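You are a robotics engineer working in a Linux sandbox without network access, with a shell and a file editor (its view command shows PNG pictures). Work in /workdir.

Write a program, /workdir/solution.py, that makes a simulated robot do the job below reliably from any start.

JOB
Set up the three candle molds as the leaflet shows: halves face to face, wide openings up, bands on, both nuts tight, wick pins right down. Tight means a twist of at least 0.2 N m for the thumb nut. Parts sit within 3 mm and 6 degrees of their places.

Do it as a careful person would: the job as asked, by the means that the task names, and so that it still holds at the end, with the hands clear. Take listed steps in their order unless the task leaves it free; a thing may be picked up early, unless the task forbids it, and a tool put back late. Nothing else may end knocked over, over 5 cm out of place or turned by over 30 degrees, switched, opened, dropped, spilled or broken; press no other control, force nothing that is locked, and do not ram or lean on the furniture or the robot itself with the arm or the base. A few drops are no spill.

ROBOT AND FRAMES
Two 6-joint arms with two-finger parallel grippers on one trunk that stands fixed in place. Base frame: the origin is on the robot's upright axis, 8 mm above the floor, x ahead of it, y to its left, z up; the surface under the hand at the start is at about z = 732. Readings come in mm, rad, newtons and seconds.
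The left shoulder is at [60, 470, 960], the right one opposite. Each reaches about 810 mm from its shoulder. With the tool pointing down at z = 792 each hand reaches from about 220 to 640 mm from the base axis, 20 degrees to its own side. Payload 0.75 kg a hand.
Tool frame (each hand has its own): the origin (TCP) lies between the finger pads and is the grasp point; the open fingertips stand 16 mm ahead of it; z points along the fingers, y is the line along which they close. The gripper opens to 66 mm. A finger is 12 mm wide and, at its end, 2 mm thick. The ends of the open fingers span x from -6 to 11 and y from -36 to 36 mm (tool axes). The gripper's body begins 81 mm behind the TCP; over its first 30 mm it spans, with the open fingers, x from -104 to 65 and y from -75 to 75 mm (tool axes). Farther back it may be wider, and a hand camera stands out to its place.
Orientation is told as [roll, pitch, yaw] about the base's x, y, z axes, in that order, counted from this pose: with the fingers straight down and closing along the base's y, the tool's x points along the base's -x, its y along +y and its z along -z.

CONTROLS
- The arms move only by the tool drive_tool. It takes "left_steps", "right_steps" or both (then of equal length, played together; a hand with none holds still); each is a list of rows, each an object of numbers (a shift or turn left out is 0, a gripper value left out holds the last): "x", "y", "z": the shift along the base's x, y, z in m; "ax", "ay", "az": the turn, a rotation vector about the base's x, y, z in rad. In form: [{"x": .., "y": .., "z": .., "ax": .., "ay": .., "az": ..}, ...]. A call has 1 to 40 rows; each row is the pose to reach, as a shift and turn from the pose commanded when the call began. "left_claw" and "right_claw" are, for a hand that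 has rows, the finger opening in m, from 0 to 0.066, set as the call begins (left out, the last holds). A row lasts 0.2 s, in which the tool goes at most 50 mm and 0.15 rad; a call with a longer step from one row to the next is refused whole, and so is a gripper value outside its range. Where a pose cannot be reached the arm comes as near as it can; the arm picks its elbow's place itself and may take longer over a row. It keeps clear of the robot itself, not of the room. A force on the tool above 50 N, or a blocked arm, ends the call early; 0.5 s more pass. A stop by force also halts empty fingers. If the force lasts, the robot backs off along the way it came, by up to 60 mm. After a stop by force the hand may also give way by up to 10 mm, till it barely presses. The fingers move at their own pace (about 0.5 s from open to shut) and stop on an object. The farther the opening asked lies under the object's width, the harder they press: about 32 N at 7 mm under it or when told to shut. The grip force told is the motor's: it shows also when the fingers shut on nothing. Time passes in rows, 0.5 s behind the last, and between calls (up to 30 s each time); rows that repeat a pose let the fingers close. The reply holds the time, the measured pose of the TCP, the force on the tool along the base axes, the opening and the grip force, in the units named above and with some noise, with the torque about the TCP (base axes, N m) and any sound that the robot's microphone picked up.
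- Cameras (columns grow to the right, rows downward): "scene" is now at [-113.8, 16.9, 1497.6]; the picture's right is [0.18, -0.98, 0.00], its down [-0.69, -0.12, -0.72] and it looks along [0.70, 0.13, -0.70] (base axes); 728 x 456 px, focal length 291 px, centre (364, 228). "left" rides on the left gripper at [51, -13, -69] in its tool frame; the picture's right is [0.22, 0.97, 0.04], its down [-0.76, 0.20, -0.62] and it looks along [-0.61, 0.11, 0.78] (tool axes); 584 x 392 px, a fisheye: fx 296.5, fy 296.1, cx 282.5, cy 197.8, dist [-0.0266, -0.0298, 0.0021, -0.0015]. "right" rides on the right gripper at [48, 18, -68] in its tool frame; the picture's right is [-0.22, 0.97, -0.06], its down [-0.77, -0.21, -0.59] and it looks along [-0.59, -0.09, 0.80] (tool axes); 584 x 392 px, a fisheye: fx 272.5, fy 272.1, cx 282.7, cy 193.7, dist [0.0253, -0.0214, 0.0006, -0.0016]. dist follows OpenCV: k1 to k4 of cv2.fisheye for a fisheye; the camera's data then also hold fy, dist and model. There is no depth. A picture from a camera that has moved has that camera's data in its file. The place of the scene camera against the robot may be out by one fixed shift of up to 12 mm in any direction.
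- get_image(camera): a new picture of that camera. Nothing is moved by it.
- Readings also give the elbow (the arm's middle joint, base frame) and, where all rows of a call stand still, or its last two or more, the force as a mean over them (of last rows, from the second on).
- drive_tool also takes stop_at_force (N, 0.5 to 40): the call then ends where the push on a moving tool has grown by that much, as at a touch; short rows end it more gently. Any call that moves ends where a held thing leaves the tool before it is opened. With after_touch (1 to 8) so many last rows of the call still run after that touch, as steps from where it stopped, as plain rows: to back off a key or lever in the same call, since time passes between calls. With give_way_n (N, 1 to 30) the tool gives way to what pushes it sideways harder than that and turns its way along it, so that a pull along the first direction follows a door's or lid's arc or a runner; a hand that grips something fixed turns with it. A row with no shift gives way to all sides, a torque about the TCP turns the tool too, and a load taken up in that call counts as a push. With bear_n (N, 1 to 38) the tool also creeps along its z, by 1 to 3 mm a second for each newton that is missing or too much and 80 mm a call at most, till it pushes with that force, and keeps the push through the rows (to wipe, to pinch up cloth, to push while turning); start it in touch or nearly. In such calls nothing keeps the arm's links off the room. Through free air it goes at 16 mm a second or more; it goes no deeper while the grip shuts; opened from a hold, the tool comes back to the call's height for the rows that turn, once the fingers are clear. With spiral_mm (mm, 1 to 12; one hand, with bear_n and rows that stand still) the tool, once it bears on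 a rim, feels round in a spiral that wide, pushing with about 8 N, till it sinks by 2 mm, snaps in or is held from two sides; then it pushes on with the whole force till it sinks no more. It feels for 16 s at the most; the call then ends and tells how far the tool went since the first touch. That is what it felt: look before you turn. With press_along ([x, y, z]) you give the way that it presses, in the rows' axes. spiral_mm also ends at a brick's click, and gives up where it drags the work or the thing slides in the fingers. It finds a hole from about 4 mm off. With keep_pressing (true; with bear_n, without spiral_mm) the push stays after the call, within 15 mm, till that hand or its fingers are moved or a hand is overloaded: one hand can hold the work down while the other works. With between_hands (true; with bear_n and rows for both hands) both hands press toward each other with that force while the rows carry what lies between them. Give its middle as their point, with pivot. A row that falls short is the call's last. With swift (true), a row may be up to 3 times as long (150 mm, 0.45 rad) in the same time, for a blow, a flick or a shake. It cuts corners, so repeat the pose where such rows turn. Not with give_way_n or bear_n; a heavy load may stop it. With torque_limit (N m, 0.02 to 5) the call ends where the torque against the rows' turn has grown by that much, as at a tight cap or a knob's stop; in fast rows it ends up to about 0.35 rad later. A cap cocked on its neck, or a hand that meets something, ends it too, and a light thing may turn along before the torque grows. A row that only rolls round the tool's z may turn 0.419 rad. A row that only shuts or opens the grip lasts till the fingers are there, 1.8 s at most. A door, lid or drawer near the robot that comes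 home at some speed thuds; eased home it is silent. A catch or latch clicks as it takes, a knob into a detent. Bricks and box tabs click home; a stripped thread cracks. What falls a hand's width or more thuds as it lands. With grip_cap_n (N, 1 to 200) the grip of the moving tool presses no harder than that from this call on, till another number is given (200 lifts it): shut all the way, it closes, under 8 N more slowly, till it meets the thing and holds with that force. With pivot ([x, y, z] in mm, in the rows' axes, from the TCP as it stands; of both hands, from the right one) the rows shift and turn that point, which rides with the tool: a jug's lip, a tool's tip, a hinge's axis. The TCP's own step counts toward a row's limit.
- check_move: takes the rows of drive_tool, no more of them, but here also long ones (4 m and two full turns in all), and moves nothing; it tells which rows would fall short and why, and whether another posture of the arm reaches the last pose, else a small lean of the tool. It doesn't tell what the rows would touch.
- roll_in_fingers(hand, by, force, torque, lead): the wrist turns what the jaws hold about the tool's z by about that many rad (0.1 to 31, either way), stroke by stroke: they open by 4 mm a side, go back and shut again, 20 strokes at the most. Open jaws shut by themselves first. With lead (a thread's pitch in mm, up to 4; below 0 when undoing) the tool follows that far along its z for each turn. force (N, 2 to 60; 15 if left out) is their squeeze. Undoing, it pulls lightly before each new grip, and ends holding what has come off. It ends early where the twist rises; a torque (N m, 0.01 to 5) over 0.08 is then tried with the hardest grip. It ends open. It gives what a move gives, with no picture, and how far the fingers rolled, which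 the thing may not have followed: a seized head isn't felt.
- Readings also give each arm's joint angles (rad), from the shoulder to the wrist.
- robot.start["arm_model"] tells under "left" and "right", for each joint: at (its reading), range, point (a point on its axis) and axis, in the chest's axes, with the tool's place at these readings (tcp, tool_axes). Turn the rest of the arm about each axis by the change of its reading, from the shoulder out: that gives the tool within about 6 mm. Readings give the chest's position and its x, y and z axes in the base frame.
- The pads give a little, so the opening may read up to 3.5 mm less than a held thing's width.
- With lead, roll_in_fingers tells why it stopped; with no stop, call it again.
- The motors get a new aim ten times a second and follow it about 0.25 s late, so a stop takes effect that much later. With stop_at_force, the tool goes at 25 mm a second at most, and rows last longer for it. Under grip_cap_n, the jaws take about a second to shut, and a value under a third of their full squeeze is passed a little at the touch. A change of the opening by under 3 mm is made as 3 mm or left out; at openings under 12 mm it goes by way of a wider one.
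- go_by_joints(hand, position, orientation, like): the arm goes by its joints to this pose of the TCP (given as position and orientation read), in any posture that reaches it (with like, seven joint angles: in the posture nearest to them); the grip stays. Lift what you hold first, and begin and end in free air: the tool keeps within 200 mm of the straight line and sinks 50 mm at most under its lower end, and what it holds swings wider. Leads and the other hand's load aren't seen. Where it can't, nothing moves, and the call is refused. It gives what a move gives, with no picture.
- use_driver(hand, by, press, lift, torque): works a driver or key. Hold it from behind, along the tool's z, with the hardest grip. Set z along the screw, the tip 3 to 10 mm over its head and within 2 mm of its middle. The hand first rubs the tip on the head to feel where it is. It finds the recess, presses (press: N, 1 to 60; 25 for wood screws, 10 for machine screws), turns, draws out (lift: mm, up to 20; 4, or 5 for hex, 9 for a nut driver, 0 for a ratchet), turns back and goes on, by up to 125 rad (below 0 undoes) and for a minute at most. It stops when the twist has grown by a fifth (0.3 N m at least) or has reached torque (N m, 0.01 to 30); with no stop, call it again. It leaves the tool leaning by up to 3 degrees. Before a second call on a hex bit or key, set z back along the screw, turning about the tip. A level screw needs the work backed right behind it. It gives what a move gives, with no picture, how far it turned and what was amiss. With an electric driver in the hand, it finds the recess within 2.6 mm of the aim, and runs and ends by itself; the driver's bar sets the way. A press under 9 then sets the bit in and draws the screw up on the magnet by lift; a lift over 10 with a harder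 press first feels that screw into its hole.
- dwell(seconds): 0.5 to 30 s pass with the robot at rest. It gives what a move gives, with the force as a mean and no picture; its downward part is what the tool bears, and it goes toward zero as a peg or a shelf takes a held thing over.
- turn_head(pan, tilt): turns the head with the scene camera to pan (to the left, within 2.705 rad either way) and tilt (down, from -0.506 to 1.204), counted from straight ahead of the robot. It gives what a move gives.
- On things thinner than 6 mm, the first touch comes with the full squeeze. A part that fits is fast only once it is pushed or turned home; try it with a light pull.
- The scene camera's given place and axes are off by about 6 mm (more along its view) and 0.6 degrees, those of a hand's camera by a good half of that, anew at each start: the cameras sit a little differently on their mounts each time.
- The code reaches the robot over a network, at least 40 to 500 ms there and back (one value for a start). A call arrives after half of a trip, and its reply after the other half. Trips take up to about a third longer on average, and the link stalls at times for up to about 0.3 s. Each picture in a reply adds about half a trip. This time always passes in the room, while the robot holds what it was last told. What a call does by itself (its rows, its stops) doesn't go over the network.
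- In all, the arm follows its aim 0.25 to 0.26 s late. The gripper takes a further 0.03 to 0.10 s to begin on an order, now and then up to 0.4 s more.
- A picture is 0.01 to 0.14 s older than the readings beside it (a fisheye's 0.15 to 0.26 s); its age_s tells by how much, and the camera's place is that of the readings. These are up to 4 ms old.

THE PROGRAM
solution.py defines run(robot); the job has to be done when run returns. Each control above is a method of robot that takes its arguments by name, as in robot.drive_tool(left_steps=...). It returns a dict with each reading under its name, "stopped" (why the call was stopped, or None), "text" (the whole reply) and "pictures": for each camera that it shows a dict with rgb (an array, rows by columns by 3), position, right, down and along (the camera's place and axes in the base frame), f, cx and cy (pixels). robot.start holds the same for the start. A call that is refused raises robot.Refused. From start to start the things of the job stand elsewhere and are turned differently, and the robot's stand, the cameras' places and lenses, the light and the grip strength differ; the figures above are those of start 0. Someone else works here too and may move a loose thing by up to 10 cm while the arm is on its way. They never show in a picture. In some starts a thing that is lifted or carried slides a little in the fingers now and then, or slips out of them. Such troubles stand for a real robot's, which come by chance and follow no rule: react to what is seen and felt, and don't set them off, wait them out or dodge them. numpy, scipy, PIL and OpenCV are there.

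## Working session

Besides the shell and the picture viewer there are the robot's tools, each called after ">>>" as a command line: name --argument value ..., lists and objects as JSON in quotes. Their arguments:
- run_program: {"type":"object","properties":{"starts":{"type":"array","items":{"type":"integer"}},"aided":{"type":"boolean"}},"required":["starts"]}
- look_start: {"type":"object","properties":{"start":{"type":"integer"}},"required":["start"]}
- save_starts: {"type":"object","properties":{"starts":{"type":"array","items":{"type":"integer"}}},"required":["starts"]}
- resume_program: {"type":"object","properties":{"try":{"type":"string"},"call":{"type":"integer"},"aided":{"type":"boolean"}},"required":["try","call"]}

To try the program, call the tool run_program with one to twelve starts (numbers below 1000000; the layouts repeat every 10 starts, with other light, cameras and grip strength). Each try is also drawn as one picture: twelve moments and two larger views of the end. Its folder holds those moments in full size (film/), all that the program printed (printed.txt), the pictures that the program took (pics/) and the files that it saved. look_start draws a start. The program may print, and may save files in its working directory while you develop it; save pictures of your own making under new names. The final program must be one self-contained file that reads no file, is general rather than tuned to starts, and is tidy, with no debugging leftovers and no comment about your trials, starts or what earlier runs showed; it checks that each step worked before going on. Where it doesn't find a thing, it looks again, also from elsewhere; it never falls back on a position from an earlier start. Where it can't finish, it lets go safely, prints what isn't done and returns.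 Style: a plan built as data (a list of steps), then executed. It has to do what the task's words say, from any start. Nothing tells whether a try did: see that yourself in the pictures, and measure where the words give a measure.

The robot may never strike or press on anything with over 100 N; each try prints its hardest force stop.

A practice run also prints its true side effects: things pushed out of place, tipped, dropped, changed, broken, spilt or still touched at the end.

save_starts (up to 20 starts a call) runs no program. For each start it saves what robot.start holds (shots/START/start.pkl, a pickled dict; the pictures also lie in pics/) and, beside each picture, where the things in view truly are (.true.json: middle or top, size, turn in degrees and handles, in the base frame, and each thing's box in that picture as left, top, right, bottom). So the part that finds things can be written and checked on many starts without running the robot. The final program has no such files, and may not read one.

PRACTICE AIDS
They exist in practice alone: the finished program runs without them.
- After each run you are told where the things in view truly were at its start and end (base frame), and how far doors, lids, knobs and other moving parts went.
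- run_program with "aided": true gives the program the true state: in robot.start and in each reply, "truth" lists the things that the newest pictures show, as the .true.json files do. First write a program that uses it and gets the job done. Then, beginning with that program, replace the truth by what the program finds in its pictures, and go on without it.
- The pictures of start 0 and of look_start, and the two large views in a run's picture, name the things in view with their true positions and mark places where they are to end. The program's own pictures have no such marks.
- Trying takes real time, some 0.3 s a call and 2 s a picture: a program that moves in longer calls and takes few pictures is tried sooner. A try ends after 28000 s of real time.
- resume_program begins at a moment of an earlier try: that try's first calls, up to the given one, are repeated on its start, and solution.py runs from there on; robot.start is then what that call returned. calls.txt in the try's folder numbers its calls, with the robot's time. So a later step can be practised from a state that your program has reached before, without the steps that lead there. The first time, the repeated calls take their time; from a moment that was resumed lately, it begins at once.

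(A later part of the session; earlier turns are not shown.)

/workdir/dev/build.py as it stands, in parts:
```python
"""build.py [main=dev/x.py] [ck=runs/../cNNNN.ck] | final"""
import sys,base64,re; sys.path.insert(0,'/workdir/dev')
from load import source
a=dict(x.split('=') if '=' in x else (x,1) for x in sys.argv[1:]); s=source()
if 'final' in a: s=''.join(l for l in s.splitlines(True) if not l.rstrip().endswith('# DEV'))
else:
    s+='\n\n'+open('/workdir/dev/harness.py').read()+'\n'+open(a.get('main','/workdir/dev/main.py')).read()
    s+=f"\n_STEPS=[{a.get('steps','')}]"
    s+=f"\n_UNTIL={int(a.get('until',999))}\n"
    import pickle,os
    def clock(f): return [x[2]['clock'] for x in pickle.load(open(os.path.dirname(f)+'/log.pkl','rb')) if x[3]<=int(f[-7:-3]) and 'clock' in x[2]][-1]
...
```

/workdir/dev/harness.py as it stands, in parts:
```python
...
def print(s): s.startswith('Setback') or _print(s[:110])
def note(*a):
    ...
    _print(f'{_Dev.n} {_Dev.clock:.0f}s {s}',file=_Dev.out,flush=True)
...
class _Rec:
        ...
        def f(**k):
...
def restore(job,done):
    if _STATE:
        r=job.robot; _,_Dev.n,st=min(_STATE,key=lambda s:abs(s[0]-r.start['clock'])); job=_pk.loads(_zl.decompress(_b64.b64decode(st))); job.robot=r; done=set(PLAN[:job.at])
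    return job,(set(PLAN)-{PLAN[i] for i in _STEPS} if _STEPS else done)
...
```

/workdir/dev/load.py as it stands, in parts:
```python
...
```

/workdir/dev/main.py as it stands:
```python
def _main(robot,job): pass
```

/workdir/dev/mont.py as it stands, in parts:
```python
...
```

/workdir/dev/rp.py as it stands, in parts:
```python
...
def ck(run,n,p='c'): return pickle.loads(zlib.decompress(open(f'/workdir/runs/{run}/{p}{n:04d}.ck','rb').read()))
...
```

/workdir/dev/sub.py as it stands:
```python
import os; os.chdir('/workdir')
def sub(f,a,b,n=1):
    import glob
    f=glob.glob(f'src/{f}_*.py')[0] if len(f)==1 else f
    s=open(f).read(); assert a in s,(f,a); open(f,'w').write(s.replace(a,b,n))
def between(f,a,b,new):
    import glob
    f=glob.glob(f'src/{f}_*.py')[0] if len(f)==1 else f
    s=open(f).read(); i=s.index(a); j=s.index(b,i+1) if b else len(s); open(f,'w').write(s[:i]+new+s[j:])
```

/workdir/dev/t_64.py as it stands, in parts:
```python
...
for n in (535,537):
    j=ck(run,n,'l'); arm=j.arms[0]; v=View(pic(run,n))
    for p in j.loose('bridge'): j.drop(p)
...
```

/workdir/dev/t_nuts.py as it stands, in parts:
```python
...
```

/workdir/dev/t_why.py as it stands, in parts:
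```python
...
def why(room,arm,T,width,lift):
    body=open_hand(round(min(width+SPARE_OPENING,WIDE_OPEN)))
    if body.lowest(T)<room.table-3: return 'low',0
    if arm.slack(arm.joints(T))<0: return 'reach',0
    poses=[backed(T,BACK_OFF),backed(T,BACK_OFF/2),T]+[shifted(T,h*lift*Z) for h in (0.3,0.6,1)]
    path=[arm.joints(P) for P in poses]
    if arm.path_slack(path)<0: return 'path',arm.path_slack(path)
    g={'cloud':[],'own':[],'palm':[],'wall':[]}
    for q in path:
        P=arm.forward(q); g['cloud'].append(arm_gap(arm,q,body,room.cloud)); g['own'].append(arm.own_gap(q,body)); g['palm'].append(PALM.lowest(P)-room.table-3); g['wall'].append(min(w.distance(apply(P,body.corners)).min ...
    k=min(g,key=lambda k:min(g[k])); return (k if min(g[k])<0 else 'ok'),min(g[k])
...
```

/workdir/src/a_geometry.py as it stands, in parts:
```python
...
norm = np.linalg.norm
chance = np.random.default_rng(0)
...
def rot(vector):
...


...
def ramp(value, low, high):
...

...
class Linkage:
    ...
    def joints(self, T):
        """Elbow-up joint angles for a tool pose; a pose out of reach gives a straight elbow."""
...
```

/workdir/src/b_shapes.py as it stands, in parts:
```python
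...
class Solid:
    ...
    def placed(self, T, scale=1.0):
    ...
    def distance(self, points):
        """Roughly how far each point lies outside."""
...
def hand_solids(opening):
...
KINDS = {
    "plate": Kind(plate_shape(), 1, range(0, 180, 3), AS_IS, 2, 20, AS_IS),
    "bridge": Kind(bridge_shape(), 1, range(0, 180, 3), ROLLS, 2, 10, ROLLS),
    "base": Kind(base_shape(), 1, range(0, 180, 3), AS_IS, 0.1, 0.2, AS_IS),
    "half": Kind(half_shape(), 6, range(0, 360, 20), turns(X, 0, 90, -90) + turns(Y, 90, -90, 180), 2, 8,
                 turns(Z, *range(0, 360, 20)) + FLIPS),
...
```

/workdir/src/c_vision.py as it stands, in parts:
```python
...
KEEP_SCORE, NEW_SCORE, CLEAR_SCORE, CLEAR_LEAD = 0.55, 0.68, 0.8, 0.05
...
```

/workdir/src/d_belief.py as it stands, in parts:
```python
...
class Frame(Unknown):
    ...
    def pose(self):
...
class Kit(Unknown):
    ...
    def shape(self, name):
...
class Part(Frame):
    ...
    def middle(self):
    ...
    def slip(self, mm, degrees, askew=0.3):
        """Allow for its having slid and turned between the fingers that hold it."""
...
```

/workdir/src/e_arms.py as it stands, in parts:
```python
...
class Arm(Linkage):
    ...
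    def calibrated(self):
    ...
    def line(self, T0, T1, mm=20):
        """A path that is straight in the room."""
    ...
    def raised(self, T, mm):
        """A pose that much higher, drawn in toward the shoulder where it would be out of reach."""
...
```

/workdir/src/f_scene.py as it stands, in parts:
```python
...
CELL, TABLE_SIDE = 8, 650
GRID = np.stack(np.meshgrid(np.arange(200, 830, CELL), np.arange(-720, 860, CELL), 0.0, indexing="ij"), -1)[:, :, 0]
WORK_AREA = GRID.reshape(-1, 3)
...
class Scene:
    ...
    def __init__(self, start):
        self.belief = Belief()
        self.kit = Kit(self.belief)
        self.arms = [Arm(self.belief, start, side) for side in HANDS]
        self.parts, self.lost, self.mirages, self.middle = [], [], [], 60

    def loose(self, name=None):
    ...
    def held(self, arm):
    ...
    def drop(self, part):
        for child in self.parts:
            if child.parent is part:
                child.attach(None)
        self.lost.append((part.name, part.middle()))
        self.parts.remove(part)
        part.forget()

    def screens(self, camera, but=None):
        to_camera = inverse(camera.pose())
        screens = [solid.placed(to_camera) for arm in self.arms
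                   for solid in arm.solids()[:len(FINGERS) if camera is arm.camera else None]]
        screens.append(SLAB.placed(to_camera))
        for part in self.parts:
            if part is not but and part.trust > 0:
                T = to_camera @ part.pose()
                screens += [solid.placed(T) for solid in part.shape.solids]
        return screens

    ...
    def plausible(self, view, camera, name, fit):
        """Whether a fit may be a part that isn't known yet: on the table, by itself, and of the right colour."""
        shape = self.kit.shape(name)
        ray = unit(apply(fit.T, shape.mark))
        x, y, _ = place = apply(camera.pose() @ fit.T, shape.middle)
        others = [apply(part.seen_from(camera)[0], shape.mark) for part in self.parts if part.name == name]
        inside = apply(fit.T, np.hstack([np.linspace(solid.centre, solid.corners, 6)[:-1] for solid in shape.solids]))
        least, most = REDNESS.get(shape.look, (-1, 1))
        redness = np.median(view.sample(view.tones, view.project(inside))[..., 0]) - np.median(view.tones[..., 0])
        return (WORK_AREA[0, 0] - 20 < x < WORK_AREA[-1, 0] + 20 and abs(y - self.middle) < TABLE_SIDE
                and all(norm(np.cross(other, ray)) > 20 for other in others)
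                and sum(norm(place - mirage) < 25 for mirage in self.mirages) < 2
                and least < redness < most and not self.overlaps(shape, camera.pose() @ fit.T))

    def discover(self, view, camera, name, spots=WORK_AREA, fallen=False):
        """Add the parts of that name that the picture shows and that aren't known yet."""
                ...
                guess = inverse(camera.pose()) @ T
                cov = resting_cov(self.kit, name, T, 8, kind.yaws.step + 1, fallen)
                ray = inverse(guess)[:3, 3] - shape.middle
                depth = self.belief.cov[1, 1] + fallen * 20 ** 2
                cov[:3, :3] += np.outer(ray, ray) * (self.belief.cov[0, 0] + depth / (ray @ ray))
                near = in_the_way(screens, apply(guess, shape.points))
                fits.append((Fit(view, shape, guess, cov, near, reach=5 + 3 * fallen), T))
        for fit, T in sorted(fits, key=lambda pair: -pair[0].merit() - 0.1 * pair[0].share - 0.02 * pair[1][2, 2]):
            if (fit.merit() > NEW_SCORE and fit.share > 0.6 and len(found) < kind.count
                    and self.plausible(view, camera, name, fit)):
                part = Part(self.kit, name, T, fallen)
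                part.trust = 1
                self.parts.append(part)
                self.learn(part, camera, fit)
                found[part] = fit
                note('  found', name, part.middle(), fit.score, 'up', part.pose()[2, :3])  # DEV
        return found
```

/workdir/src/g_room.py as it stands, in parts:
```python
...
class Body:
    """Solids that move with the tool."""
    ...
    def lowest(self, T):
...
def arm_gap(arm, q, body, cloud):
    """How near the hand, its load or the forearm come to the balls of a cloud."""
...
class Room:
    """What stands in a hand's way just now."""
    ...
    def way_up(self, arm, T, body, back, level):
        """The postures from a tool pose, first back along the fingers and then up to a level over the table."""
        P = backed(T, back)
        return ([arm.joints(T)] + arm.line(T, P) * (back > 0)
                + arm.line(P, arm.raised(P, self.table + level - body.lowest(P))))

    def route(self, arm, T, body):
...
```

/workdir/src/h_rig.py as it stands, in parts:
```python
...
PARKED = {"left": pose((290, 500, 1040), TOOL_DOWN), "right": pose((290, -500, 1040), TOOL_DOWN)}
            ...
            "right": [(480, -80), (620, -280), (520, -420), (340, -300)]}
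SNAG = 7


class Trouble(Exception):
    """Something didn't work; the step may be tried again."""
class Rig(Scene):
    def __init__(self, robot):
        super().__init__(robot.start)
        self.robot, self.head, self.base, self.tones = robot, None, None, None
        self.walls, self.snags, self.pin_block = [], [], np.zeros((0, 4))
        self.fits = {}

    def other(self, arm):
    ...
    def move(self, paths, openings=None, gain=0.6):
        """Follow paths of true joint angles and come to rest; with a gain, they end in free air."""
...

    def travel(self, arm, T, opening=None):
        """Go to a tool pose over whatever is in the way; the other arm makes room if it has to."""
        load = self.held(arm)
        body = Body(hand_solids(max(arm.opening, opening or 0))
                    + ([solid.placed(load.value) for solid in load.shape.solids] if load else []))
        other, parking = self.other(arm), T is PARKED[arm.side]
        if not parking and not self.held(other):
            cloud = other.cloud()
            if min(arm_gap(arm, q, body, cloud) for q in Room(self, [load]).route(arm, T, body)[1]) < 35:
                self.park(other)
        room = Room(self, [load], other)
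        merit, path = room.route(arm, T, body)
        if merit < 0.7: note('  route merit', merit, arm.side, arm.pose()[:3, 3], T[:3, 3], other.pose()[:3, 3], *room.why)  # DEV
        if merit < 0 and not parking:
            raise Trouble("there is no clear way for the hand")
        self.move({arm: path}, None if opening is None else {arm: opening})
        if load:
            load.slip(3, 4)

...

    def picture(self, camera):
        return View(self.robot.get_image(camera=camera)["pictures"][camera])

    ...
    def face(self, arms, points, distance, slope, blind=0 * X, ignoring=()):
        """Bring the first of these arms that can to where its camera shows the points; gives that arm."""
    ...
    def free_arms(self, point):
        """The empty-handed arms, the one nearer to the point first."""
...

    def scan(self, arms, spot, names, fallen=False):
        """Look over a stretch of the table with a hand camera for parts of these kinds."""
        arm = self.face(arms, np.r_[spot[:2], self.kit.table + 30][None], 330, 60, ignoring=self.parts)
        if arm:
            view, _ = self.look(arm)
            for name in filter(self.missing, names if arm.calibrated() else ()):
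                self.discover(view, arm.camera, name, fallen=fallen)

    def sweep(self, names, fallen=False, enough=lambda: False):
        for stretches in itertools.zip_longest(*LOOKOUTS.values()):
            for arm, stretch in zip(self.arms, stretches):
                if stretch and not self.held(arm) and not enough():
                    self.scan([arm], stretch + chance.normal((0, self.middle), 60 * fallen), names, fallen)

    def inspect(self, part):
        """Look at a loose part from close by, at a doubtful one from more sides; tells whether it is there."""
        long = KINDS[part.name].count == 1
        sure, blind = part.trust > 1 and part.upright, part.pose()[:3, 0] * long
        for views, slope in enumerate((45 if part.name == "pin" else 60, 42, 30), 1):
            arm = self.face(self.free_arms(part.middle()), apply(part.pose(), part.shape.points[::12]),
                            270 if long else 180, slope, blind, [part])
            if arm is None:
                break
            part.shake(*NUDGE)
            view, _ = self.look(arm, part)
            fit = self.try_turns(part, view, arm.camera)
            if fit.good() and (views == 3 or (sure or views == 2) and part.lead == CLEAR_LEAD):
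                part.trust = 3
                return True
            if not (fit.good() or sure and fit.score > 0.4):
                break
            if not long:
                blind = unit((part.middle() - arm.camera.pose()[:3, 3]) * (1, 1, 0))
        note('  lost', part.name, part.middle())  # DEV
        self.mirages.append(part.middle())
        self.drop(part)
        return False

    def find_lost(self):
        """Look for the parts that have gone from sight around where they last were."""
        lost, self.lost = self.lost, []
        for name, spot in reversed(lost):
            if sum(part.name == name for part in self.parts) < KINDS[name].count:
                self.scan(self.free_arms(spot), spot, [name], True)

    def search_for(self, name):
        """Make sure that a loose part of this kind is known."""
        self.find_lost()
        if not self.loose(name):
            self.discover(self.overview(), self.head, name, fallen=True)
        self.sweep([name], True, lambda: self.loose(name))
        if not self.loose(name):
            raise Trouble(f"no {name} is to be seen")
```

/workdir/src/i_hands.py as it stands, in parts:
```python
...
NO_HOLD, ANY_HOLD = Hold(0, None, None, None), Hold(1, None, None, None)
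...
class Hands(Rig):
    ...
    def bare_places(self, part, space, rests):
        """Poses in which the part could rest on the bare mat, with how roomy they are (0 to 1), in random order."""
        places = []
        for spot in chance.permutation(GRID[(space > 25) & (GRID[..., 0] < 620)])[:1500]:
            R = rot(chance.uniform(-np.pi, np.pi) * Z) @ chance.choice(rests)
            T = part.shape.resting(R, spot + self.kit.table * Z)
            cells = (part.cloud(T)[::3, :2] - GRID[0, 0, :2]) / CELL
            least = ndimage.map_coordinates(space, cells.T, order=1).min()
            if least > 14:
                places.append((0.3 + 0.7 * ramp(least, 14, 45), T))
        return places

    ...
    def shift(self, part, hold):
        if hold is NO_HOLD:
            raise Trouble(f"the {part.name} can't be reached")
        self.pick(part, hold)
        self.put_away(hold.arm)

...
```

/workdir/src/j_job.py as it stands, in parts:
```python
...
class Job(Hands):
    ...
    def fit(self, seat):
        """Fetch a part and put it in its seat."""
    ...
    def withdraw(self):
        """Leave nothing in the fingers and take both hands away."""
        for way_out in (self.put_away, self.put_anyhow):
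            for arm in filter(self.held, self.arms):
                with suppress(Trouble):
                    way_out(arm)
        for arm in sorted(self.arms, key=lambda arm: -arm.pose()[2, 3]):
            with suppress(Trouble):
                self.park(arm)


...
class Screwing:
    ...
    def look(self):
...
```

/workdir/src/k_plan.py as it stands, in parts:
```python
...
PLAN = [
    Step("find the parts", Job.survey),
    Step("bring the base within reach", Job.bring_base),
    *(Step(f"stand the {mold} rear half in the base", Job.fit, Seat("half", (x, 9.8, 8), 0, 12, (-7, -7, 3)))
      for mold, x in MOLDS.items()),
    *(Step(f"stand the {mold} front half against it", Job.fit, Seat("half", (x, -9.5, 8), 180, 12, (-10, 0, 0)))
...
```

```bash
cd /workdir && cp -r src old/src_034 && cd dev && cat > e1.py <<'E'
from sub import sub,between
# joints never take a full turn on the way
sub('e','''        for q in path:
            moving''','''        for q in np.unwrap([last, *path], axis=0)[1:]:
            moving''')
sub('g','''        return ([arm.joints(T)] + arm.line(T, P) * (back > 0)
                + arm.line(P, arm.raised(P, self.table + level - body.lowest(P))))
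''','''        path = [arm.joints(T), *arm.line(T, P) * (back > 0),
                *arm.line(P, arm.raised(P, self.table + level - body.lowest(P)))]
        return [path[0], *np.unwrap(path, axis=0)[1:].clip(*arm.limits.T)]
''')
# the other arm is never shut in
between('h','''    def travel(''','''    def picture(''','''    def body(self, arm, opening=None):
        """The hand with its load."""
        load = self.held(arm)
        return Body(hand_solids(max(arm.opening, opening or 0))
                    + ([solid.placed(load.value) for solid in load.shape.solids] if load else []))

    def route(self, arm, T, opening=None):
        room = Room(self, [self.held(arm)], self.other(arm))
        merit, path = room.route(arm, T, self.body(arm, opening))
        if merit < 0.3: note('  route merit', merit, arm.side, arm.pose()[:3, 3], T[:3, 3], self.other(arm).pose()[:3, 3], *room.why)  # DEV
        return merit, path

    def crosses(self, arm, T, opening):
        """Whether going to a tool pose would bring the arm near the other one, or shut that one in."""
        other, body = self.other(arm), self.body(arm, opening)
        cloud, path = other.cloud(), Room(self, [self.held(arm)]).route(arm, T, body)[1]
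        return ((T - other.pose())[1, 3] * np.sign(arm.shoulder[1]) < 150
                or min(arm_gap(arm, q, body, cloud) for q in path) < 35)

    def travel(self, arm, T, opening=None):
        """Go to a tool pose over whatever is in the way; the other arm makes room if it has to."""
        other = self.other(arm)
        if not (self.held(other) or self.parked(other)) and (self.held(arm) or self.crosses(arm, T, opening)):
            self.park(other)
        merit, path = self.route(arm, T, opening)
        if merit < 0:
            raise Trouble("there is no clear way for the hand")
        self.sweep_along(arm, path, opening)

    def sweep_along(self, arm, path, opening=None):
        self.move({arm: path}, None if opening is None else {arm: opening})
        if self.held(arm):
            self.held(arm).slip(3, 4)

    def parked(self, arm):
        return norm(arm.pose()[:3, 3] - PARKED[arm.side][:3, 3]) < 30

    def park(self, *arms):
        """Take the arms out of the way; where one is shut in by the other, the other goes first."""
        for arm in sorted(arms, key=lambda arm: -arm.pose()[2, 3]):
            if not self.parked(arm):
                other, (merit, path) = self.other(arm), self.route(arm, PARKED[arm.side])
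                if merit < 0 and not self.parked(other) and self.route(other, PARKED[other.side])[0] > merit:
                    self.park(other)
                    self.park(arm)
                    if other not in arms and self.held(other):
                        raise Trouble("the arms were in each other's way")
                else:
                    self.sweep_along(arm, path)

''')
sub('h','sweep_along','go_along',9)
# search
sub('f','''        self.parts, self.lost, self.mirages, self.middle = [], [], [], 60
''','''        self.parts, self.walls, self.middle = [], [], 60
        self.lost, self.mirages, self.last_seen = [], [], {}
''')
sub('h','''        self.walls, self.snags, self.pin_block = [], [], np.zeros((0, 4))
        self.fits = {}
''','''        self.snags, self.pin_block, self.fits = [], np.zeros((0, 4)), {}
''')
sub('f','''        self.lost.append((part.name, part.middle()))
''','''        self.lost.append((part.name, part.middle()))
        if part.width or not part.fallen:
            self.last_seen[part.name] = part.middle()
''')
sub('f','''    def screens(''','''    def dismiss(self, part):
        """Take a part for a trick of the eye."""
        note('  lost', part.name, part.middle())  # DEV
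        self.mirages.append(part.middle())
        self.drop(part)

    def screens(''')
sub('h','''        note('  lost', part.name, part.middle())  # DEV
        self.mirages.append(part.middle())
        self.drop(part)
''','''        self.dismiss(part)
''')
sub('f','''        return (WORK_AREA[0, 0] - 20 < x < WORK_AREA[-1, 0] + 20 and abs(y - self.middle) < TABLE_SIDE
''','''        farthest = WORK_AREA[-1, 0] + (20 if KINDS[name].count > 1 else -70)
        return (WORK_AREA[0, 0] - 20 < x < farthest and abs(y - self.middle) < TABLE_SIDE
                and all(wall.distance(place[None]).min() > -3 for wall in self.walls)
''')
sub('f','''            if (fit.merit() > NEW_SCORE and fit.share > 0.6 and len(found) < kind.count
                    and self.plausible(view, camera, name, fit)):
''','''            if (fit.merit() > NEW_SCORE + max(0, 0.6 - fit.share) and fit.share > 0.6 - 0.2 * fallen
                    and len(found) < kind.count and self.plausible(view, camera, name, fit)):
''')
between('h','''    def scan(''','''    def sweep(''','''    def scan(self, arms, spot, names, fallen=False, within=np.inf):
        """Look over a stretch of the table with a hand camera for parts of these kinds, so near the spot at most."""
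        points = np.r_[spot[:2], self.kit.table + 30] + 70 * fallen * np.array([X, -X, Y, -Y])
        arm = self.face(arms, points, 330, 60, fallen * rot(chance.uniform(0, np.pi) * Z) @ X, self.parts)
        if arm:
            view, _ = self.look(arm)
            spots = WORK_AREA[norm(WORK_AREA[:, :2] - spot[:2], axis=1) < within]
            for name in filter(self.missing, names if arm.calibrated() else ()):
                self.discover(view, arm.camera, name, spots, fallen)

''')
sub('h','''                self.scan(self.free_arms(spot), spot, [name], True)
''','''                self.scan(self.free_arms(spot), spot, [name], True, ROAM)
''')
sub('h','''        """Make sure that a loose part of this kind is known."""
        self.find_lost()
''','''        """Make sure that a loose part of this kind is known: look around where one last was, then everywhere."""
        for spot in [self.last_seen[name]] * 3 if name in self.last_seen else ():
            if not self.loose(name):
                self.scan(self.free_arms(spot), spot, [name], True, ROAM)
        self.find_lost()
''')
sub('h','''SNAG = 7
''','''# How far (mm) a hand may stay off its aim before it counts as caught, and a lost part is first sought from its place.
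SNAG, ROAM = 7, 220
''')
sub('i','''        if hold is NO_HOLD:
            raise''','''        if hold is NO_HOLD:
            if part.fallen:
                self.dismiss(part)
            raise''')
sub('i','''            cells = (part.cloud(T)[::3, :2] - GRID[0, 0, :2]) / CELL
            least = ndimage.map_coordinates(space, cells.T, order=1).min()
            if least > 14:
                places.append((0.3 + 0.7 * ramp(least, 14, 45), T))
''','''            outline = part.cloud(T)[::3, :2] - GRID[0, 0, :2]
            least = ndimage.map_coordinates(space, outline.T / CELL, order=1).min()
            if least > 14:
                places.append((0.3 + 0.7 * ramp(least, 14, 45) * ramp(outline[:, 0].min(), 20, 110), T))
''')
E
python3 e1.py && python3 t_64.py 2>&1 | grep -v "^ \[" ; cd ..; grep -n "\.fallen" src/*.py | cut -c1-160; grep -n "def distance" -A4 src/*.py
```

```text
Traceback (most recent call last):
  File "/workdir/dev/t_64.py", line 6, in <module>
    for p in j.loose('bridge'): j.drop(p)
                                ~~~~~~^^^
  File "/workdir/src/f_scene.py", line 42, in drop
    self.last_seen[part.name] = part.middle()
    ^^^^^^^^^^^^^^
AttributeError: 'Job' object has no attribute 'last_seen'
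src/d_belief.py:124:        self.kit, self.name, self.fallen = kit, name, fallen
src/f_scene.py:41:        if part.width or not part.fallen:
src/f_scene.py:87:        if part.parent is None and part.fallen:
src/f_scene.py:176:                            + (0.005 if part.fallen else 0.03) * T[2, 2] - self.overlaps(part.shape, T, part), fit, R))
src/i_hands.py:285:            if part.fallen:
src/b_shapes.py:26:    def distance(self, points):
src/b_shapes.py-27-        """Roughly how far each point lies outside."""
src/b_shapes.py-28-        return (self.planes[:, :3] @ points.T + self.planes[:, 3:]).max(0)
src/b_shapes.py-29-
src/b_shapes.py-30-
```

```bash
cd /workdir/dev && cat > e2.py <<'E'
from sub import sub,between
between('h','''    def park(''','''    def picture(''','''    def park(self, *arms):
        """Take the arms out of the way; where one is shut in by the other, the other has to go first."""
        for arm in sorted(itertools.filterfalse(self.parked, arms), key=lambda arm: -arm.pose()[2, 3]):
            other, (merit, path) = self.other(arm), self.route(arm, PARKED[arm.side])
            if merit < 0 and not self.parked(other):
                other_merit, other_path = self.route(other, PARKED[other.side])
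                if other_merit > merit:
                    self.go_along(other, other_path)
                    raise Trouble("the arms were in each other's way")
            self.go_along(arm, path)

''')
sub('j','''        for arm in sorted(self.arms, key=lambda arm: -arm.pose()[2, 3]):
            with suppress''','''        for arm in 2 * sorted(self.arms, key=lambda arm: -arm.pose()[2, 3]):
            with suppress''')
sub('dev/harness.py',"job.robot=r; done=set(PLAN[:job.at])","job.robot=r; done=set(PLAN[:job.at]); job.__dict__.setdefault('last_seen',{})")
sub('dev/t_64.py',"arm=j.arms[0];","arm=j.arms[0]; j.last_seen={};")
E
python3 e2.py && python3 t_64.py 2>&1 | grep -v "^ \[" ; cd ..; sed -n '530,536p' runs/034_start64/calls.txt | cut -c1-120; python3 dev/build.py ck=runs/034_start64/c0533.ck,runs/034_start66/c0994.ck,runs/033_start52/c0187.ck until=13
```

```text
535 true 0.9420823463498638 0.2754098360655738 0.15753030132045845 [214.05 481.99 735.1 ] True
535 true 0.9500281522974583 0.4262295081967213 0.16879524624569744 [214.83 482.1  734.64] True
8216 13.555756568908691
[(4732, array([209.17, 500.6 , 740.95])), (4971, array([212.16, 497.73, 740.95])), (5076, array([209.93, 509.16, 740.95])), (5845, array([208.41, 502.29, 740.95])), (5886, array([232.74, 488.73, 766.78]))]
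  found bridge [567.32 431.89 722.73] 0.82615900433769 up [-0.17  0.91 -0.39]
walls [[ 645.35   70.59  736.6 ]
537 true 0.9804477903260761 0.4868421052631579 0.18801168204609428 [213.76 480.49 736.6 ] True
537 true 0.8381510521459089 1.0 0.18846382849665066 [214.12 480.56 736.8 ] True
12001 19.19585633277893
[(35, array([213.23, 480.37, 740.92])), (46, array([213.52, 485.91, 740.92])), (64, array([209.25, 472.03, 740.92])), (66, array([218.04, 482.59, 766.75])), (69, array([218.21, 487.09, 766.75]))]
  found bridge [214.09 480.45 749.65] 0.9802415092715075 up [0.   0.02 1.  ]
walls [[ 645.35   70.59  736.6 ]
530 1368.2 s get_image
531 1376.9 s drive_tool
532 1385.8 s drive_tool
533 1385.9 s get_image
534 1390.7 s drive_tool
535 1390.8 s get_image
536 1397.0 s drive_tool
2731 lines 1766038 bytes
```

```bash
cd /workdir/dev && cat > t_wall.py <<'E'
from rp import *
import os
for d in sorted(glob.glob('/workdir/runs/03[34]_*')):
    n=sorted(int(f[-7:-3]) for f in glob.glob(d+'/c*.ck'))[1]; j=ck(os.path.basename(d),n)
    print(d[-11:],sorted((round(float(j.walls[0].distance(p.middle()[None]).min())),p.name) for p in j.parts)[:3] if j.walls else None)
E
python3 t_wall.py
```

```text
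033_start50 [(41, 'half'), (51, 'half'), (123, 'pin')]
033_start51 [(81, 'half'), (117, 'pin'), (125, 'base')]
033_start52 [(62, 'half'), (91, 'pin'), (94, 'pin')]
033_start53 [(60, 'half'), (66, 'half'), (112, 'half')]
033_start54 [(27, 'half'), (63, 'half'), (102, 'pin')]
033_start55 [(64, 'half'), (133, 'base'), (179, 'half')]
033_start56 [(28, 'half'), (87, 'half'), (129, 'half')]
033_start57 [(107, 'pin'), (111, 'half'), (124, 'pin')]
033_start58 [(69, 'half'), (87, 'half'), (96, 'pin')]
033_start59 [(41, 'half'), (68, 'half'), (140, 'pin')]
034_start60 [(64, 'half'), (98, 'half'), (155, 'pin')]
034_start61 [(86, 'half'), (135, 'base'), (140, 'pin')]
034_start62 [(61, 'half'), (98, 'pin'), (100, 'pin')]
034_start63 [(32, 'half'), (52, 'half'), (90, 'pin')]
034_start64 [(10, 'half'), (52, 'half'), (93, 'band')]
034_start65 [(68, 'half'), (145, 'band'), (146, 'pin')]
034_start66 [(33, 'half'), (91, 'half'), (162, 'pin')]
034_start67 [(81, 'half'), (101, 'half'), (105, 'pin')]
034_start68 [(61, 'half'), (95, 'half'), (97, 'pin')]
034_start69 [(42, 'half'), (94, 'half'), (159, 'pin')]
```

>>> resume_program --try "034_start64" --call 533 --aided true

```text
start 64: the program ran to its end; ended at 1693 s after 103 calls; force stops 0; side effects: none; picture: runs/035_start64/film.png
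truly, at the start (base frame, mm): mold base middle [533.0, 200.0, 810.0], turned -84.0 degrees; mold half middle [330.0, 487.0, 781.0], turned -77.0 degrees; mold half middle [635.0, 492.0, 781.0], turned -51.0 degrees; mold half middle [432.0, 429.0, 789.0], turned -100.0 degrees; mold half middle [308.0, 334.0, 781.0], turned -77.0 degrees; mold half middle [663.0, 615.0, 781.0], turned -116.0 degrees; mold half middle [591.0, 268.0, 781.0], turned 100.0 degrees; mold band middle [556.0, -18.0, 751.0], turned -133.0 degrees; wick pin middle [607.0, -23.0, 813.0], turned -86.0 degrees; mold band middle [532.0, -82.0, 751.0], turned 164.0 degrees; wick pin middle [611.0, -83.0, 813.0], turned -86.0 degrees; mold band middle [612.0, -276.0, 743.0], turned 31.0 degrees; wick pin middle [615.0, -143.0, 813.0], turned -86.0 degrees; pouring plate middle [417.0, 182.0, 761.0], turned -105.0 degrees; pin bridge middle [296.0, 60.0, 749.0], turned -71.0 degrees; thumb nut middle [409.0, -32.0, 743.0], turned -7.0 degrees
truly, at the end (base frame, mm): mold base middle [264.0, 17.0, 810.0], turned -90.0 degrees; mold half middle [253.0, 103.0, 789.0], turned 90.0 degrees; mold half middle [254.0, -67.0, 789.0], turned 90.0 degrees; mold half middle [276.0, -67.0, 789.0], turned -90.0 degrees; mold half middle [275.0, 18.0, 789.0], turned -90.0 degrees; mold half middle [253.0, 18.0, 789.0], turned 91.0 degrees; mold half middle [275.0, 103.0, 789.0], turned -90.0 degrees; mold band middle [265.0, -66.0, 817.0], turned -90.0 degrees; wick pin middle [607.0, -23.0, 813.0], turned -86.0 degrees; mold band middle [265.0, 18.0, 817.0], turned 91.0 degrees; wick pin middle [611.0, -83.0, 813.0], turned -86.0 degrees; mold band middle [265.0, 103.0, 817.0], turned 90.0 degrees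; wick pin middle [615.0, -143.0, 813.0], turned -86.0 degrees; pouring plate middle [264.0, 18.0, 838.0], turned -90.0 degrees; pin bridge middle [265.0, 17.0, 854.0], turned 90.0 degrees; thumb nut middle [409.0, -32.0, 743.0], turned -7.0 degrees
```

```bash
cd /workdir/dev && cat > e3.py <<'E'
from sub import sub,between
sub('f','''        farthest = WORK_AREA[-1, 0] + (20 if KINDS[name].count > 1 else -70)
        return (WORK_AREA[0, 0] - 20 < x < farthest and abs(y - self.middle) < TABLE_SIDE
                and all(wall.distance(place[None]).min() > -3 for wall in self.walls)
''','''        at_the_back = x > WORK_AREA[-1, 0] - 70 or any(wall.distance(place[None]) < 0 for wall in self.walls)
        return (WORK_AREA[0, 0] - 20 < x < WORK_AREA[-1, 0] + 20 and abs(y - self.middle) < TABLE_SIDE
                and not (at_the_back and KINDS[name].count == 1)
''')
E
python3 e3.py; cd ..; grep -v "look \|sink" runs/035_start64/trace.txt | cut -c1-170 | head -70; python3 dev/build.py ck=runs/034_start66/c0994.ck
```

```text
533 0s ===== 12 set the pin bridge on the plate cpu 1
535 1390s   turns bridge 0.02 by 0 lead 0.05 up 1.00
535 1390s   lost bridge [272.3 559.7 749.3]
537 1397s   found bridge [214.4 480.6 750.1] 0.75 up [-0.0 -0.0 1.0]
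539 1411s   turns bridge 0.91 by 0 lead 0.15 up 1.00
541 1414s   turns bridge 0.89 by 0 lead 0.13 up 1.00
545 1440s   direct 0 stopover 0.06 take 0.06
545 1440s pick bridge [214.6 481.6 749.6] left rating 0.06 lean 15.59 width 15.90 camera above
549 1448s TEXT left hand out of reach, approached as far as the arm can: row 1 (row 1: the arm would meet the robot's body; short by 3.0 mm and 0.0 rad)
549 1448s SETBACK a move ended early: out of reach
557 1478s ===== 12 set the pin bridge on the plate cpu 29
559 1484s   turns bridge 0.91 by 0 lead 0.21 up 1.00
563 1509s   direct 0 stopover 0.05 take 0.05
563 1509s pick bridge [214.6 481.6 749.5] left rating 0.05 lean 18.20 width 15.90 camera below
570 1522s   width 15.60 of 15.90
572 1523s put down bridge [344.0 536.0 735.9]
576 1531s   rests at 0.41 up 1.00
580 1542s   turns bridge 0.99 by 0 lead 0.21 up 1.00
580 1542s pick bridge [343.3 535.1 749.1] left rating 1.00 lean 0.00 width 15.90 camera below
587 1557s   width 15.60 of 15.90
588 1558s TEXT stopped in row 5 (left hand): the held thing left the tool; the commanded pose is now the measured one
588 1558s SETBACK the bridge has slipped out
597 1586s   found bridge [349.2 534.6 748.8] 0.98 up [0.0 -0.0 1.0]
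597 1586s ===== 12 set the pin bridge on the plate cpu 57
599 1606s   turns bridge 0.99 by 0 lead 0.16 up 1.00
601 1610s   turns bridge 0.98 by 0 lead 0.24 up 1.00
601 1610s pick bridge [349.1 534.0 749.3] left rating 1.00 lean 0.00 width 15.90 camera below
606 1622s   width 15.60 of 15.90
607 1624s ===== holding cpu 61
611 1640s   doubt 1.58 [-1.0 -0.0] at [0.7 -2.7 58.2 0.7 -1.4 58.3]
613 1649s   doubt 0.77 [-0.8 -0.6] at [1.2 -3.0 56.0 1.2 -1.0 57.4]
616 1661s   doubt 0.70 [-0.9 -0.4] at [1.6 -3.4 56.5 1.6 -1.6 57.7]
621 1671s   settled [0.0 0.6 45.6 0.0 1.3 45.7] attempt 1
627 1679s   settled [-0.9 -0.1 46.3 -0.9 0.1 45.1] attempt 2
633 1688s   home [1.4 -0.5 -0.3 1.4 0.0 1.2]
636 1693s   sits bridge [1.3 0.2 0.2 1.3 0.3 -0.4] [0.9 0.1 0.0]
636 1693s ===== 13 set the left nut on its stud cpu 65
2731 lines 682073 bytes
```

>>> resume_program --try "034_start66" --call 994 --aided true

```text
start 66: the program ran to its end; ended at 2231 s after 45 calls; force stops 0; side effects: none; picture: runs/036_start66/film.png
truly, at the start (base frame, mm): mold base middle [579.0, 121.0, 824.0], turned -104.0 degrees; mold half middle [455.0, 451.0, 795.0], turned -137.0 degrees; mold half middle [421.0, 292.0, 795.0], turned -24.0 degrees; mold half middle [519.0, -278.0, 803.0], turned -95.0 degrees; mold half middle [418.0, 542.0, 795.0], turned 173.0 degrees; mold half middle [683.0, 165.0, 795.0], turned 31.0 degrees; mold half middle [762.0, 317.0, 795.0], turned -13.0 degrees; mold band middle [564.0, 494.0, 765.0], turned -76.0 degrees; wick pin middle [628.0, 486.0, 827.0], turned -83.0 degrees; mold band middle [583.0, 392.0, 765.0], turned -100.0 degrees; wick pin middle [635.0, 426.0, 827.0], turned -83.0 degrees; mold band middle [521.0, -383.0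, 757.0], turned -110.0 degrees; wick pin middle [642.0, 366.0, 827.0], turned -83.0 degrees; pouring plate middle [451.0, 104.0, 775.0], turned 106.0 degrees; pin bridge middle [349.0, 27.0, 767.0], turned -98.0 degrees; thumb nut middle [453.0, -172.0, 757.0], turned -177.0 degrees
truly, at the end (base frame, mm): mold base middle [269.0, 15.0, 824.0], turned -90.0 degrees; mold half middle [281.0, 15.0, 803.0], turned -90.0 degrees; mold half middle [281.0, -71.0, 803.0], turned -90.0 degrees; mold half middle [258.0, 101.0, 803.0], turned 91.0 degrees; mold half middle [259.0, 15.0, 803.0], turned 90.0 degrees; mold half middle [259.0, -71.0, 803.0], turned 90.0 degrees; mold band middle [271.0, 14.0, 831.0], turned 90.0 degrees; wick pin middle [270.0, -71.0, 829.0], turned -109.0 degrees; mold band middle [271.0, -72.0, 831.0], turned 90.0 degrees; wick pin middle [270.0, 14.0, 829.0], turned 2.0 degrees; mold band middle [270.0, 102.0, 831.0], turned -90.0 degrees; wick pin middle [269.0, 101.0, 829.0], turned -103.0 degrees; pouring plate middle [269.0, 15.0, 852.0], turned -90.0 degrees; pin bridge middle [270.0, 15.0, 870.0], turned 90.0 degrees; thumb nut middle [270.0, -121.0, 890.0], turned -141.0 degrees; thumb nut middle [269.0, 151.0, 890.0], turned -3.0 degrees
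The molds are set up.
```

```bash
cd /workdir; grep -c "SETBACK\|TEXT" runs/036_start66/trace.txt; sed -n '/===== 15 /,/===== 16 /p' runs/034_start63/trace.txt | grep -v " look " | cut -c1-170; sed -n '/===== 15 /,/===== 16 /p' runs/034_start65/trace.txt | grep -v " look " | cut -c1-170;  python3 dev/t_nuts.py 034 | cut -c1-260
```

```text
1
576 1373s ===== 15 set the right nut on its stud cpu 195
578 1381s   turns nut 0.97 by 0 lead 0.35 up 1.00
578 1381s pick nut [483.1 -254.2 749.0] right rating 1.00 lean 0.00 width 28.51 camera below
584 1395s   width 25.40 of 28.51
585 1396s ===== holding cpu 196
588 1403s   doubt 0.92 [0.1 1.0] at [-0.6 0.5 22.8]
592 1421s   doubt 0.62 [-0.1 1.0] at [-0.6 0.7 23.3]
596 1436s   doubt 0.54 [0.5 0.8] at [-0.5 0.5 23.3]
599 1444s   settled [0.2 0.5 11.1] attempt 1
600 1445s   sink [-1.7 1.4 6.8]
605 1450s   settled [0.0 1.9 12.0] attempt 2
606 1452s   sink [-0.9 1.7 6.8]
608 1454s   doubt 0.57 [0.2 1.0] at [1.1 0.7 12.9]
610 1456s   settled [-0.2 -0.2 12.3] attempt 3
611 1458s   sink [-1.2 0.8 6.6]
614 1461s   settled [0.3 -0.9 11.9] attempt 4
615 1463s   sink [-0.8 -1.1 6.8]
617 1464s   doubt 0.63 [0.4 0.9] at [1.0 -1.1 12.9]
620 1474s   doubt 0.56 [-0.7 0.7] at [0.7 -1.0 13.3]
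624 1486s   settled [-0.6 -0.0 12.1] attempt 5
625 1488s   sink [-0.9 1.2 6.7]
627 1490s   settled [-0.3 -0.6 12.7] attempt 6
628 1492s   sink [-0.6 0.2 6.7]
630 1493s   doubt 0.55 [0.1 1.0] at [0.7 -0.8 13.7]
632 1496s   settled [-1.0 0.5 12.2] attempt 7
633 1498s   sink [-2.2 1.4 6.0]
635 1500s   settled [0.1 -1.0 12.5] attempt 8
636 1502s   sink [-0.9 -0.7 6.0]
638 1503s   doubt 0.61 [0.3 0.9] at [0.0 -1.2 12.6]
641 1517s   doubt 0.55 [-0.9 0.5] at [0.4 -1.2 13.0]
644 1531s   settled [-0.9 -0.4 11.8] attempt 9
645 1533s   sink [-1.4 0.2 6.3]
647 1535s   settled [-0.8 0.4 12.4] attempt 10
648 1537s   sink [-0.6 1.8 6.5]
651 1538s   doubt 0.70 [0.1 1.0] at [0.9 -0.1 14.2]
651 1538s   route merit 0.45 left [290.8 500.1 1041.6] [145.9 -75.2 950.7] [265.1 -120.0 914.2] 110 0 125 4.47 27 0.69 2 26 8
653 1547s   doubt 0.66 [-1.0 0.3] at [0.1 -0.1 15.3]
653 1547s   route merit 0.60 left [146.1 -73.7 948.9] [290.0 500.0 1040.0] [265.0 -119.8 914.4] 0 110 125 6.03 7 0.69 8 25 2
656 1560s   doubt 0.53 [-1.0 -0.2] at [-0.1 -0.2 15.3]
658 1566s   settled [0.7 -0.6 12.1] attempt 11
659 1568s   sink [0.9 -0.8 1.7]
660 1569s   home [1.2 -0.3 -2.8]
663 1573s   sits nut [1.7 -0.5 -3.8] [0.7 0.9 5.6]
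663 1573s ===== 16 run the right nut down cpu 206
560 1344s ===== 15 set the right nut on its stud cpu 179
562 1348s   turns nut 0.96 by 0 lead 0.39 up 1.00
562 1348s pick nut [313.0 -255.3 738.7] right rating 1.00 lean 0.00 width 26.19 camera above
564 1352s SETBACK the nut isn't where it was
572 1376s ===== 15 set the right nut on its stud cpu 182
574 1383s   turns nut 0.01 by 0 lead 0.11 up 1.00
574 1383s   lost nut [313.0 -255.3 738.6]
576 1387s   found nut [388.3 -192.0 742.3] 0.99 up [-0.0 -0.0 1.0]
578 1398s   turns nut 0.98 by 0 lead 0.30 up 1.00
580 1404s   turns nut 0.99 by 0 lead 0.33 up 1.00
580 1404s pick nut [388.1 -193.3 741.7] right rating 1.00 lean 0.00 width 26.19 camera below
587 1419s   width 23.30 of 26.19
588 1421s ===== holding cpu 187
591 1427s   doubt 0.79 [0.2 1.0] at [-1.5 0.0 22.5]
593 1435s   doubt 0.48 [-0.9 0.3] at [-2.0 0.4 23.0]
598 1448s   settled [0.9 -0.9 11.2] attempt 1
599 1450s   sink [-2.0 1.9 6.9]
602 1454s   settled [-0.0 0.1 11.1] attempt 2
603 1456s   sink [-3.2 1.6 7.0]
605 1457s   doubt 0.52 [0.2 1.0] at [-0.5 -0.2 12.9]
607 1460s   settled [-0.7 0.3 11.4] attempt 3
608 1462s   sink [-2.2 1.2 6.8]
610 1464s   settled [-0.6 0.0 11.9] attempt 4
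611 1466s   sink [-2.5 1.4 6.8]
613 1467s   doubt 0.54 [0.3 1.0] at [-0.8 0.3 12.4]
615 1470s   settled [-0.3 0.3 10.8] attempt 5
616 1472s   sink [0.6 0.2 1.9]
617 1473s   home [0.8 0.1 -1.6]
620 1477s   sits nut [0.8 0.1 -1.9] [-0.3 -0.5 -2.1]
620 1477s ===== 16 run the right nut down cpu 189
runs/034_start60 
   14: 8.56 (5.2 t0.04) 7.97 (5.2 t0.06) 6.91 (5.2 t0.06) 5.79 (5.2 t0.06) 4.41 (5.2 t0.05) 3.36 (5.2 t0.05) 2.25 (5.2 t0.07) 1.19 (1.4 t0.06) 1.83 
   16: 8.18 (5.2 t0.05) 7.09 (5.2 t0.05) 6.09 (5.2 t0.04) 5.04 (5.2 t0.06) 3.91 (5.2 t0.04) 2.90 (5.2 t0.03) 1.81 (4.6 t0.06) 1.31 
   17: 1.70 (5.2 t0.09) 0.51 (5.2 t0.07) -0.60 (0.7 t0.29) 0.22 
   18: 1.41 (5.2 t0.13) 1.24 (2.5 t0.45) 0.17 
   19: -0.02 (0.1 t0.42) -0.09 
   20: -0.00 (0.2 t0.50) -0.26
runs/034_start61 
   14: 6.42 (5.2 t0.03) 5.97 (5.2 t0.03) 4.98 (5.2 t0.06) 3.92 (5.2 t0.06) 2.80 (5.2 t0.07) 1.75 (4.3 t0.05) 0.62 
   16: 5.74 (5.2 t0.06) 5.09 (5.2 t0.06) 4.10 (5.2 t0.06) 3.10 (5.2 t0.07) 2.12 (5.2 t0.08) 0.99 
   17: 1.10 (5.2 t0.07) 0.07 (4.8 t0.25) -0.74 
   18: 0.56 (4.9 t0.47) 0.25 
   19: -0.46 (0.1 t0.43) 0.14 
   20: 0.22 (0.2 t0.47) 0.23
runs/034_start62 
   14: 6.62 (5.2 t0.05) 5.80 (5.2 t0.05) 4.83 (5.2 t0.07) 3.72 (5.2 t0.06) 2.52 (5.2 t0.06) 1.45 (2.8 t0.08) 1.57 
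   16: 6.26 (5.2 t0.06) 5.12 (5.2 t0.08) 4.14 (5.2 t0.06) 3.11 (5.2 t0.08) 2.02 (5.2 t0.07) 1.02 
   17: 1.42 (5.2 t0.06) 0.30 (5.2 t0.12) -0.55 (0.1 t0.18) 0.35 
   18: 1.27 (5.2 t0.13) 1.49 (1.5 t0.47) 0.06 
   19: 0.19 (0.0 t0.52) 0.13 
   20: 0.18 (0.1 t0.38) -0.12
runs/034_start63 
   14: 5.03 (5.2 t0.05) 5.47 (5.2 t0.06) 4.37 (5.2 t0.05) 3.19 (5.2 t0.05) 2.04 (5.2 t0.07) 0.96 
   16: 5.74 (5.2 t0.06) 4.75 (5.2 t0.04) 3.56 (5.2 t0.04) 2.58 (5.2 t0.07) 1.54 (3.2 t0.05) 1.45 
   17: 1.67 (5.2 t0.07) 0.31 (3.6 t0.17) -0.23 
   18: 0.99 (5.2 t0.20) 0.34 (0.7 t0.37) 0.06 
   19: 0.02 (0.1 t0.37) -0.01 (0.2 t0.34) -0.23 (0.2 t0.33) -0.39 
   20: -0.13 (0.4 t0.55) -0.35
runs/034_start64 
runs/034_start65 
   14: 6.89 (5.2 t0.05) 5.96 (5.2 t0.04) 5.13 (5.2 t0.07) 4.24 (5.2 t0.05) 3.13 (5.2 t0.07) 2.04 (5.2 t0.09) 1.12 (1.1 t0.04) 1.68 
   16: 7.08 (5.2 t0.04) 6.09 (5.2 t0.04) 5.11 (5.2 t0.03) 4.06 (5.2 t0.06) 2.98 (5.2 t0.08) 1.96 (5.2 t0.09) 0.87 
   17: 1.24 (5.2 t0.06) 0.03 (2.7 t0.25) 0.15 
   18: 1.27 (5.2 t0.14) 1.09 (0.8 t0.50) 0.36 
   19: 0.38 (0.2 t0.40) 0.68 
   20: 0.32 (0.1 t0.54) 0.24
runs/034_start66 
   14: 7.61 (5.2 t0.06) 7.16 (5.2 t0.05) 5.99 (5.2 t0.08) 4.92 (5.2 t0.04) 3.82 (5.2 t0.05) 2.79 (5.2 t0.06) 1.73 (4.1 t0.07) 0.77 
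   16: 8.55 (5.2 t0.07) 7.16 (5.2 t0.04) 5.86 (5.2 t0.04) 4.78 (5.2 t0.02) 3.56 (5.2 t0.06) 2.42 (5.2 t0.08) 1.15 (1.3 t0.06) 1.85 
   17: 1.94 (5.2 t0.07) 0.72 (5.2 t0.14) -0.33 (0.3 t0.25) 0.26 
   18: 0.55 (5.2 t0.16) 0.42 (1.3 t0.49) 0.15 
   19: -0.01 (0.3 t0.46) -0.00 
   20: 0.07 (0.1 t0.31) 0.06 (0.6 t0.44) -0.19
runs/034_start67 
   14: 7.06 (5.2 t0.06) 6.22 (5.2 t0.05) 4.91 (5.2 t0.06) 3.93 (5.2 t0.07) 2.42 (5.2 t0.07) 1.33 (2.1 t0.08) 2.20 
   16: 7.46 (5.2 t0.06) 6.07 (5.2 t0.10) 4.87 (5.2 t0.06) 3.77 (5.2 t0.07) 2.58 (5.2 t0.07) 1.45 (2.7 t0.07) 1.63 
   17: 1.86 (5.2 t0.08) 0.45 (3.5 t0.16) -0.56 
   18: 1.57 (5.2 t0.13) 1.16 (3.3 t0.43) 0.21 
   19: 0.03 (0.5 t0.42) 0.20 
   20: 0.04 (0.1 t0.44) -0.55
runs/034_start68 
   14: 8.83 (5.2 t0.06) 7.84 (5.2 t0.07) 6.84 (5.2 t0.06) 5.51 (5.2 t0.06) 4.37 (5.2 t0.07) 3.27 (5.2 t0.08) 2.08 (5.2 t0.08) 0.99 
   16: 8.98 (5.2 t0.05) 7.63 (5.2 t0.06) 6.42 (5.2 t0.08) 5.33 (5.2 t0.05) 4.15 (5.2 t0.04) 3.07 (5.2 t0.08) 2.06 (5.2 t0.09) 1.08 
   17: 1.41 (5.2 t0.09) 0.06 (4.3 t0.15) -0.09 
   18: 0.89 (5.2 t0.13) -0.08 (3.1 t0.38) -0.30 
   19: 0.19 (0.5 t0.47) 0.36 
   20: -0.42 (0.1 t0.47) -0.51
runs/034_start69 
   14: 7.24 (5.2 t0.06) 6.50 (5.2 t0.05) 5.44 (5.2 t0.03) 4.37 (5.2 t0.05) 3.32 (5.2 t0.02) 2.28 (5.2 t0.09) 0.98 
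   16: 7.58 (5.2 t0.07) 6.51 (5.2 t0.05) 5.47 (5.2 t0.06) 4.28 (5.2 t0.04) 3.33 (5.2 t0.07) 2.29 (5.2 t0.07) 1.34 (2.2 t0.03) 0.98 
   17: 1.20 (5.2 t0.06) 0.14 (1.5 t0.22) -0.04 
   18: 1.61 (5.2 t0.13) 1.19 (2.4 t0.47) -0.05 
   19: -0.05 (0.5 t0.49) -0.04 
   20: 0.07 (0.1 t0.46) -0.03
```

```bash
cd /workdir; grep -v "sink" runs/036_start66/trace.txt | cut -c1-170 | head -30; python3 dev/build.py
```

```text
994 0s ===== 23 push the right wick pin right down cpu 2
994 0s ===== holding cpu 2
995 0s   look left base:0.83/1 half:0.28/0 half:0.33/0 *pin:0.84/2
995 0s SETBACK the pin can't be put there as it is held
996 0s   look left base:0.82/1 half:0.28/0 half:0.33/0 *pin:0.83/1
1000 2131s   look right *base:0.95/1 band:0.54/1 half:0.39/24
1000 2131s ===== 23 push the right wick pin right down cpu 3
1000 2131s ===== holding cpu 3
1001 2131s   look left base:0.83/1 half:0.28/0 half:0.34/0 *pin:0.80/2
1002 2131s   look left base:0.83/1 half:0.28/0 half:0.33/0 *pin:0.86/2
1005 2146s   look left *pin:0.88/1
1005 2146s   doubt 15.09 [0.3 1.0] at [1.6 -2.0 136.2]
1008 2159s   look right base:0.92/1 half:0.37/1 *pin:0.94/1
1008 2159s   doubt 1.38 [-1.0 -0.2] at [-9.6 0.4 136.8]
1012 2177s   look right base:0.97/0 *pin:0.73/1
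1012 2177s   doubt 0.56 [-0.6 0.8] at [-9.4 -0.6 137.0]
1017 2189s   settled [-1.2 -0.0 127.1] attempt 1
1032 2211s   home [2.5 -0.3 6.0]
1035 2215s   look left *pin:0.92/7 nut:0.44/2
1035 2215s   sits pin [-3.2 0.5 1.7] [-0.7 -3.2 0.5]
1038 2226s   look right base:0.97/6 *pin:0.94/2
1038 2226s   sits pin [0.6 -0.4 -0.4] [-0.4 -0.3 0.7]
1039 2231s ===== returned cpu 8
2731 lines 136293 bytes
```

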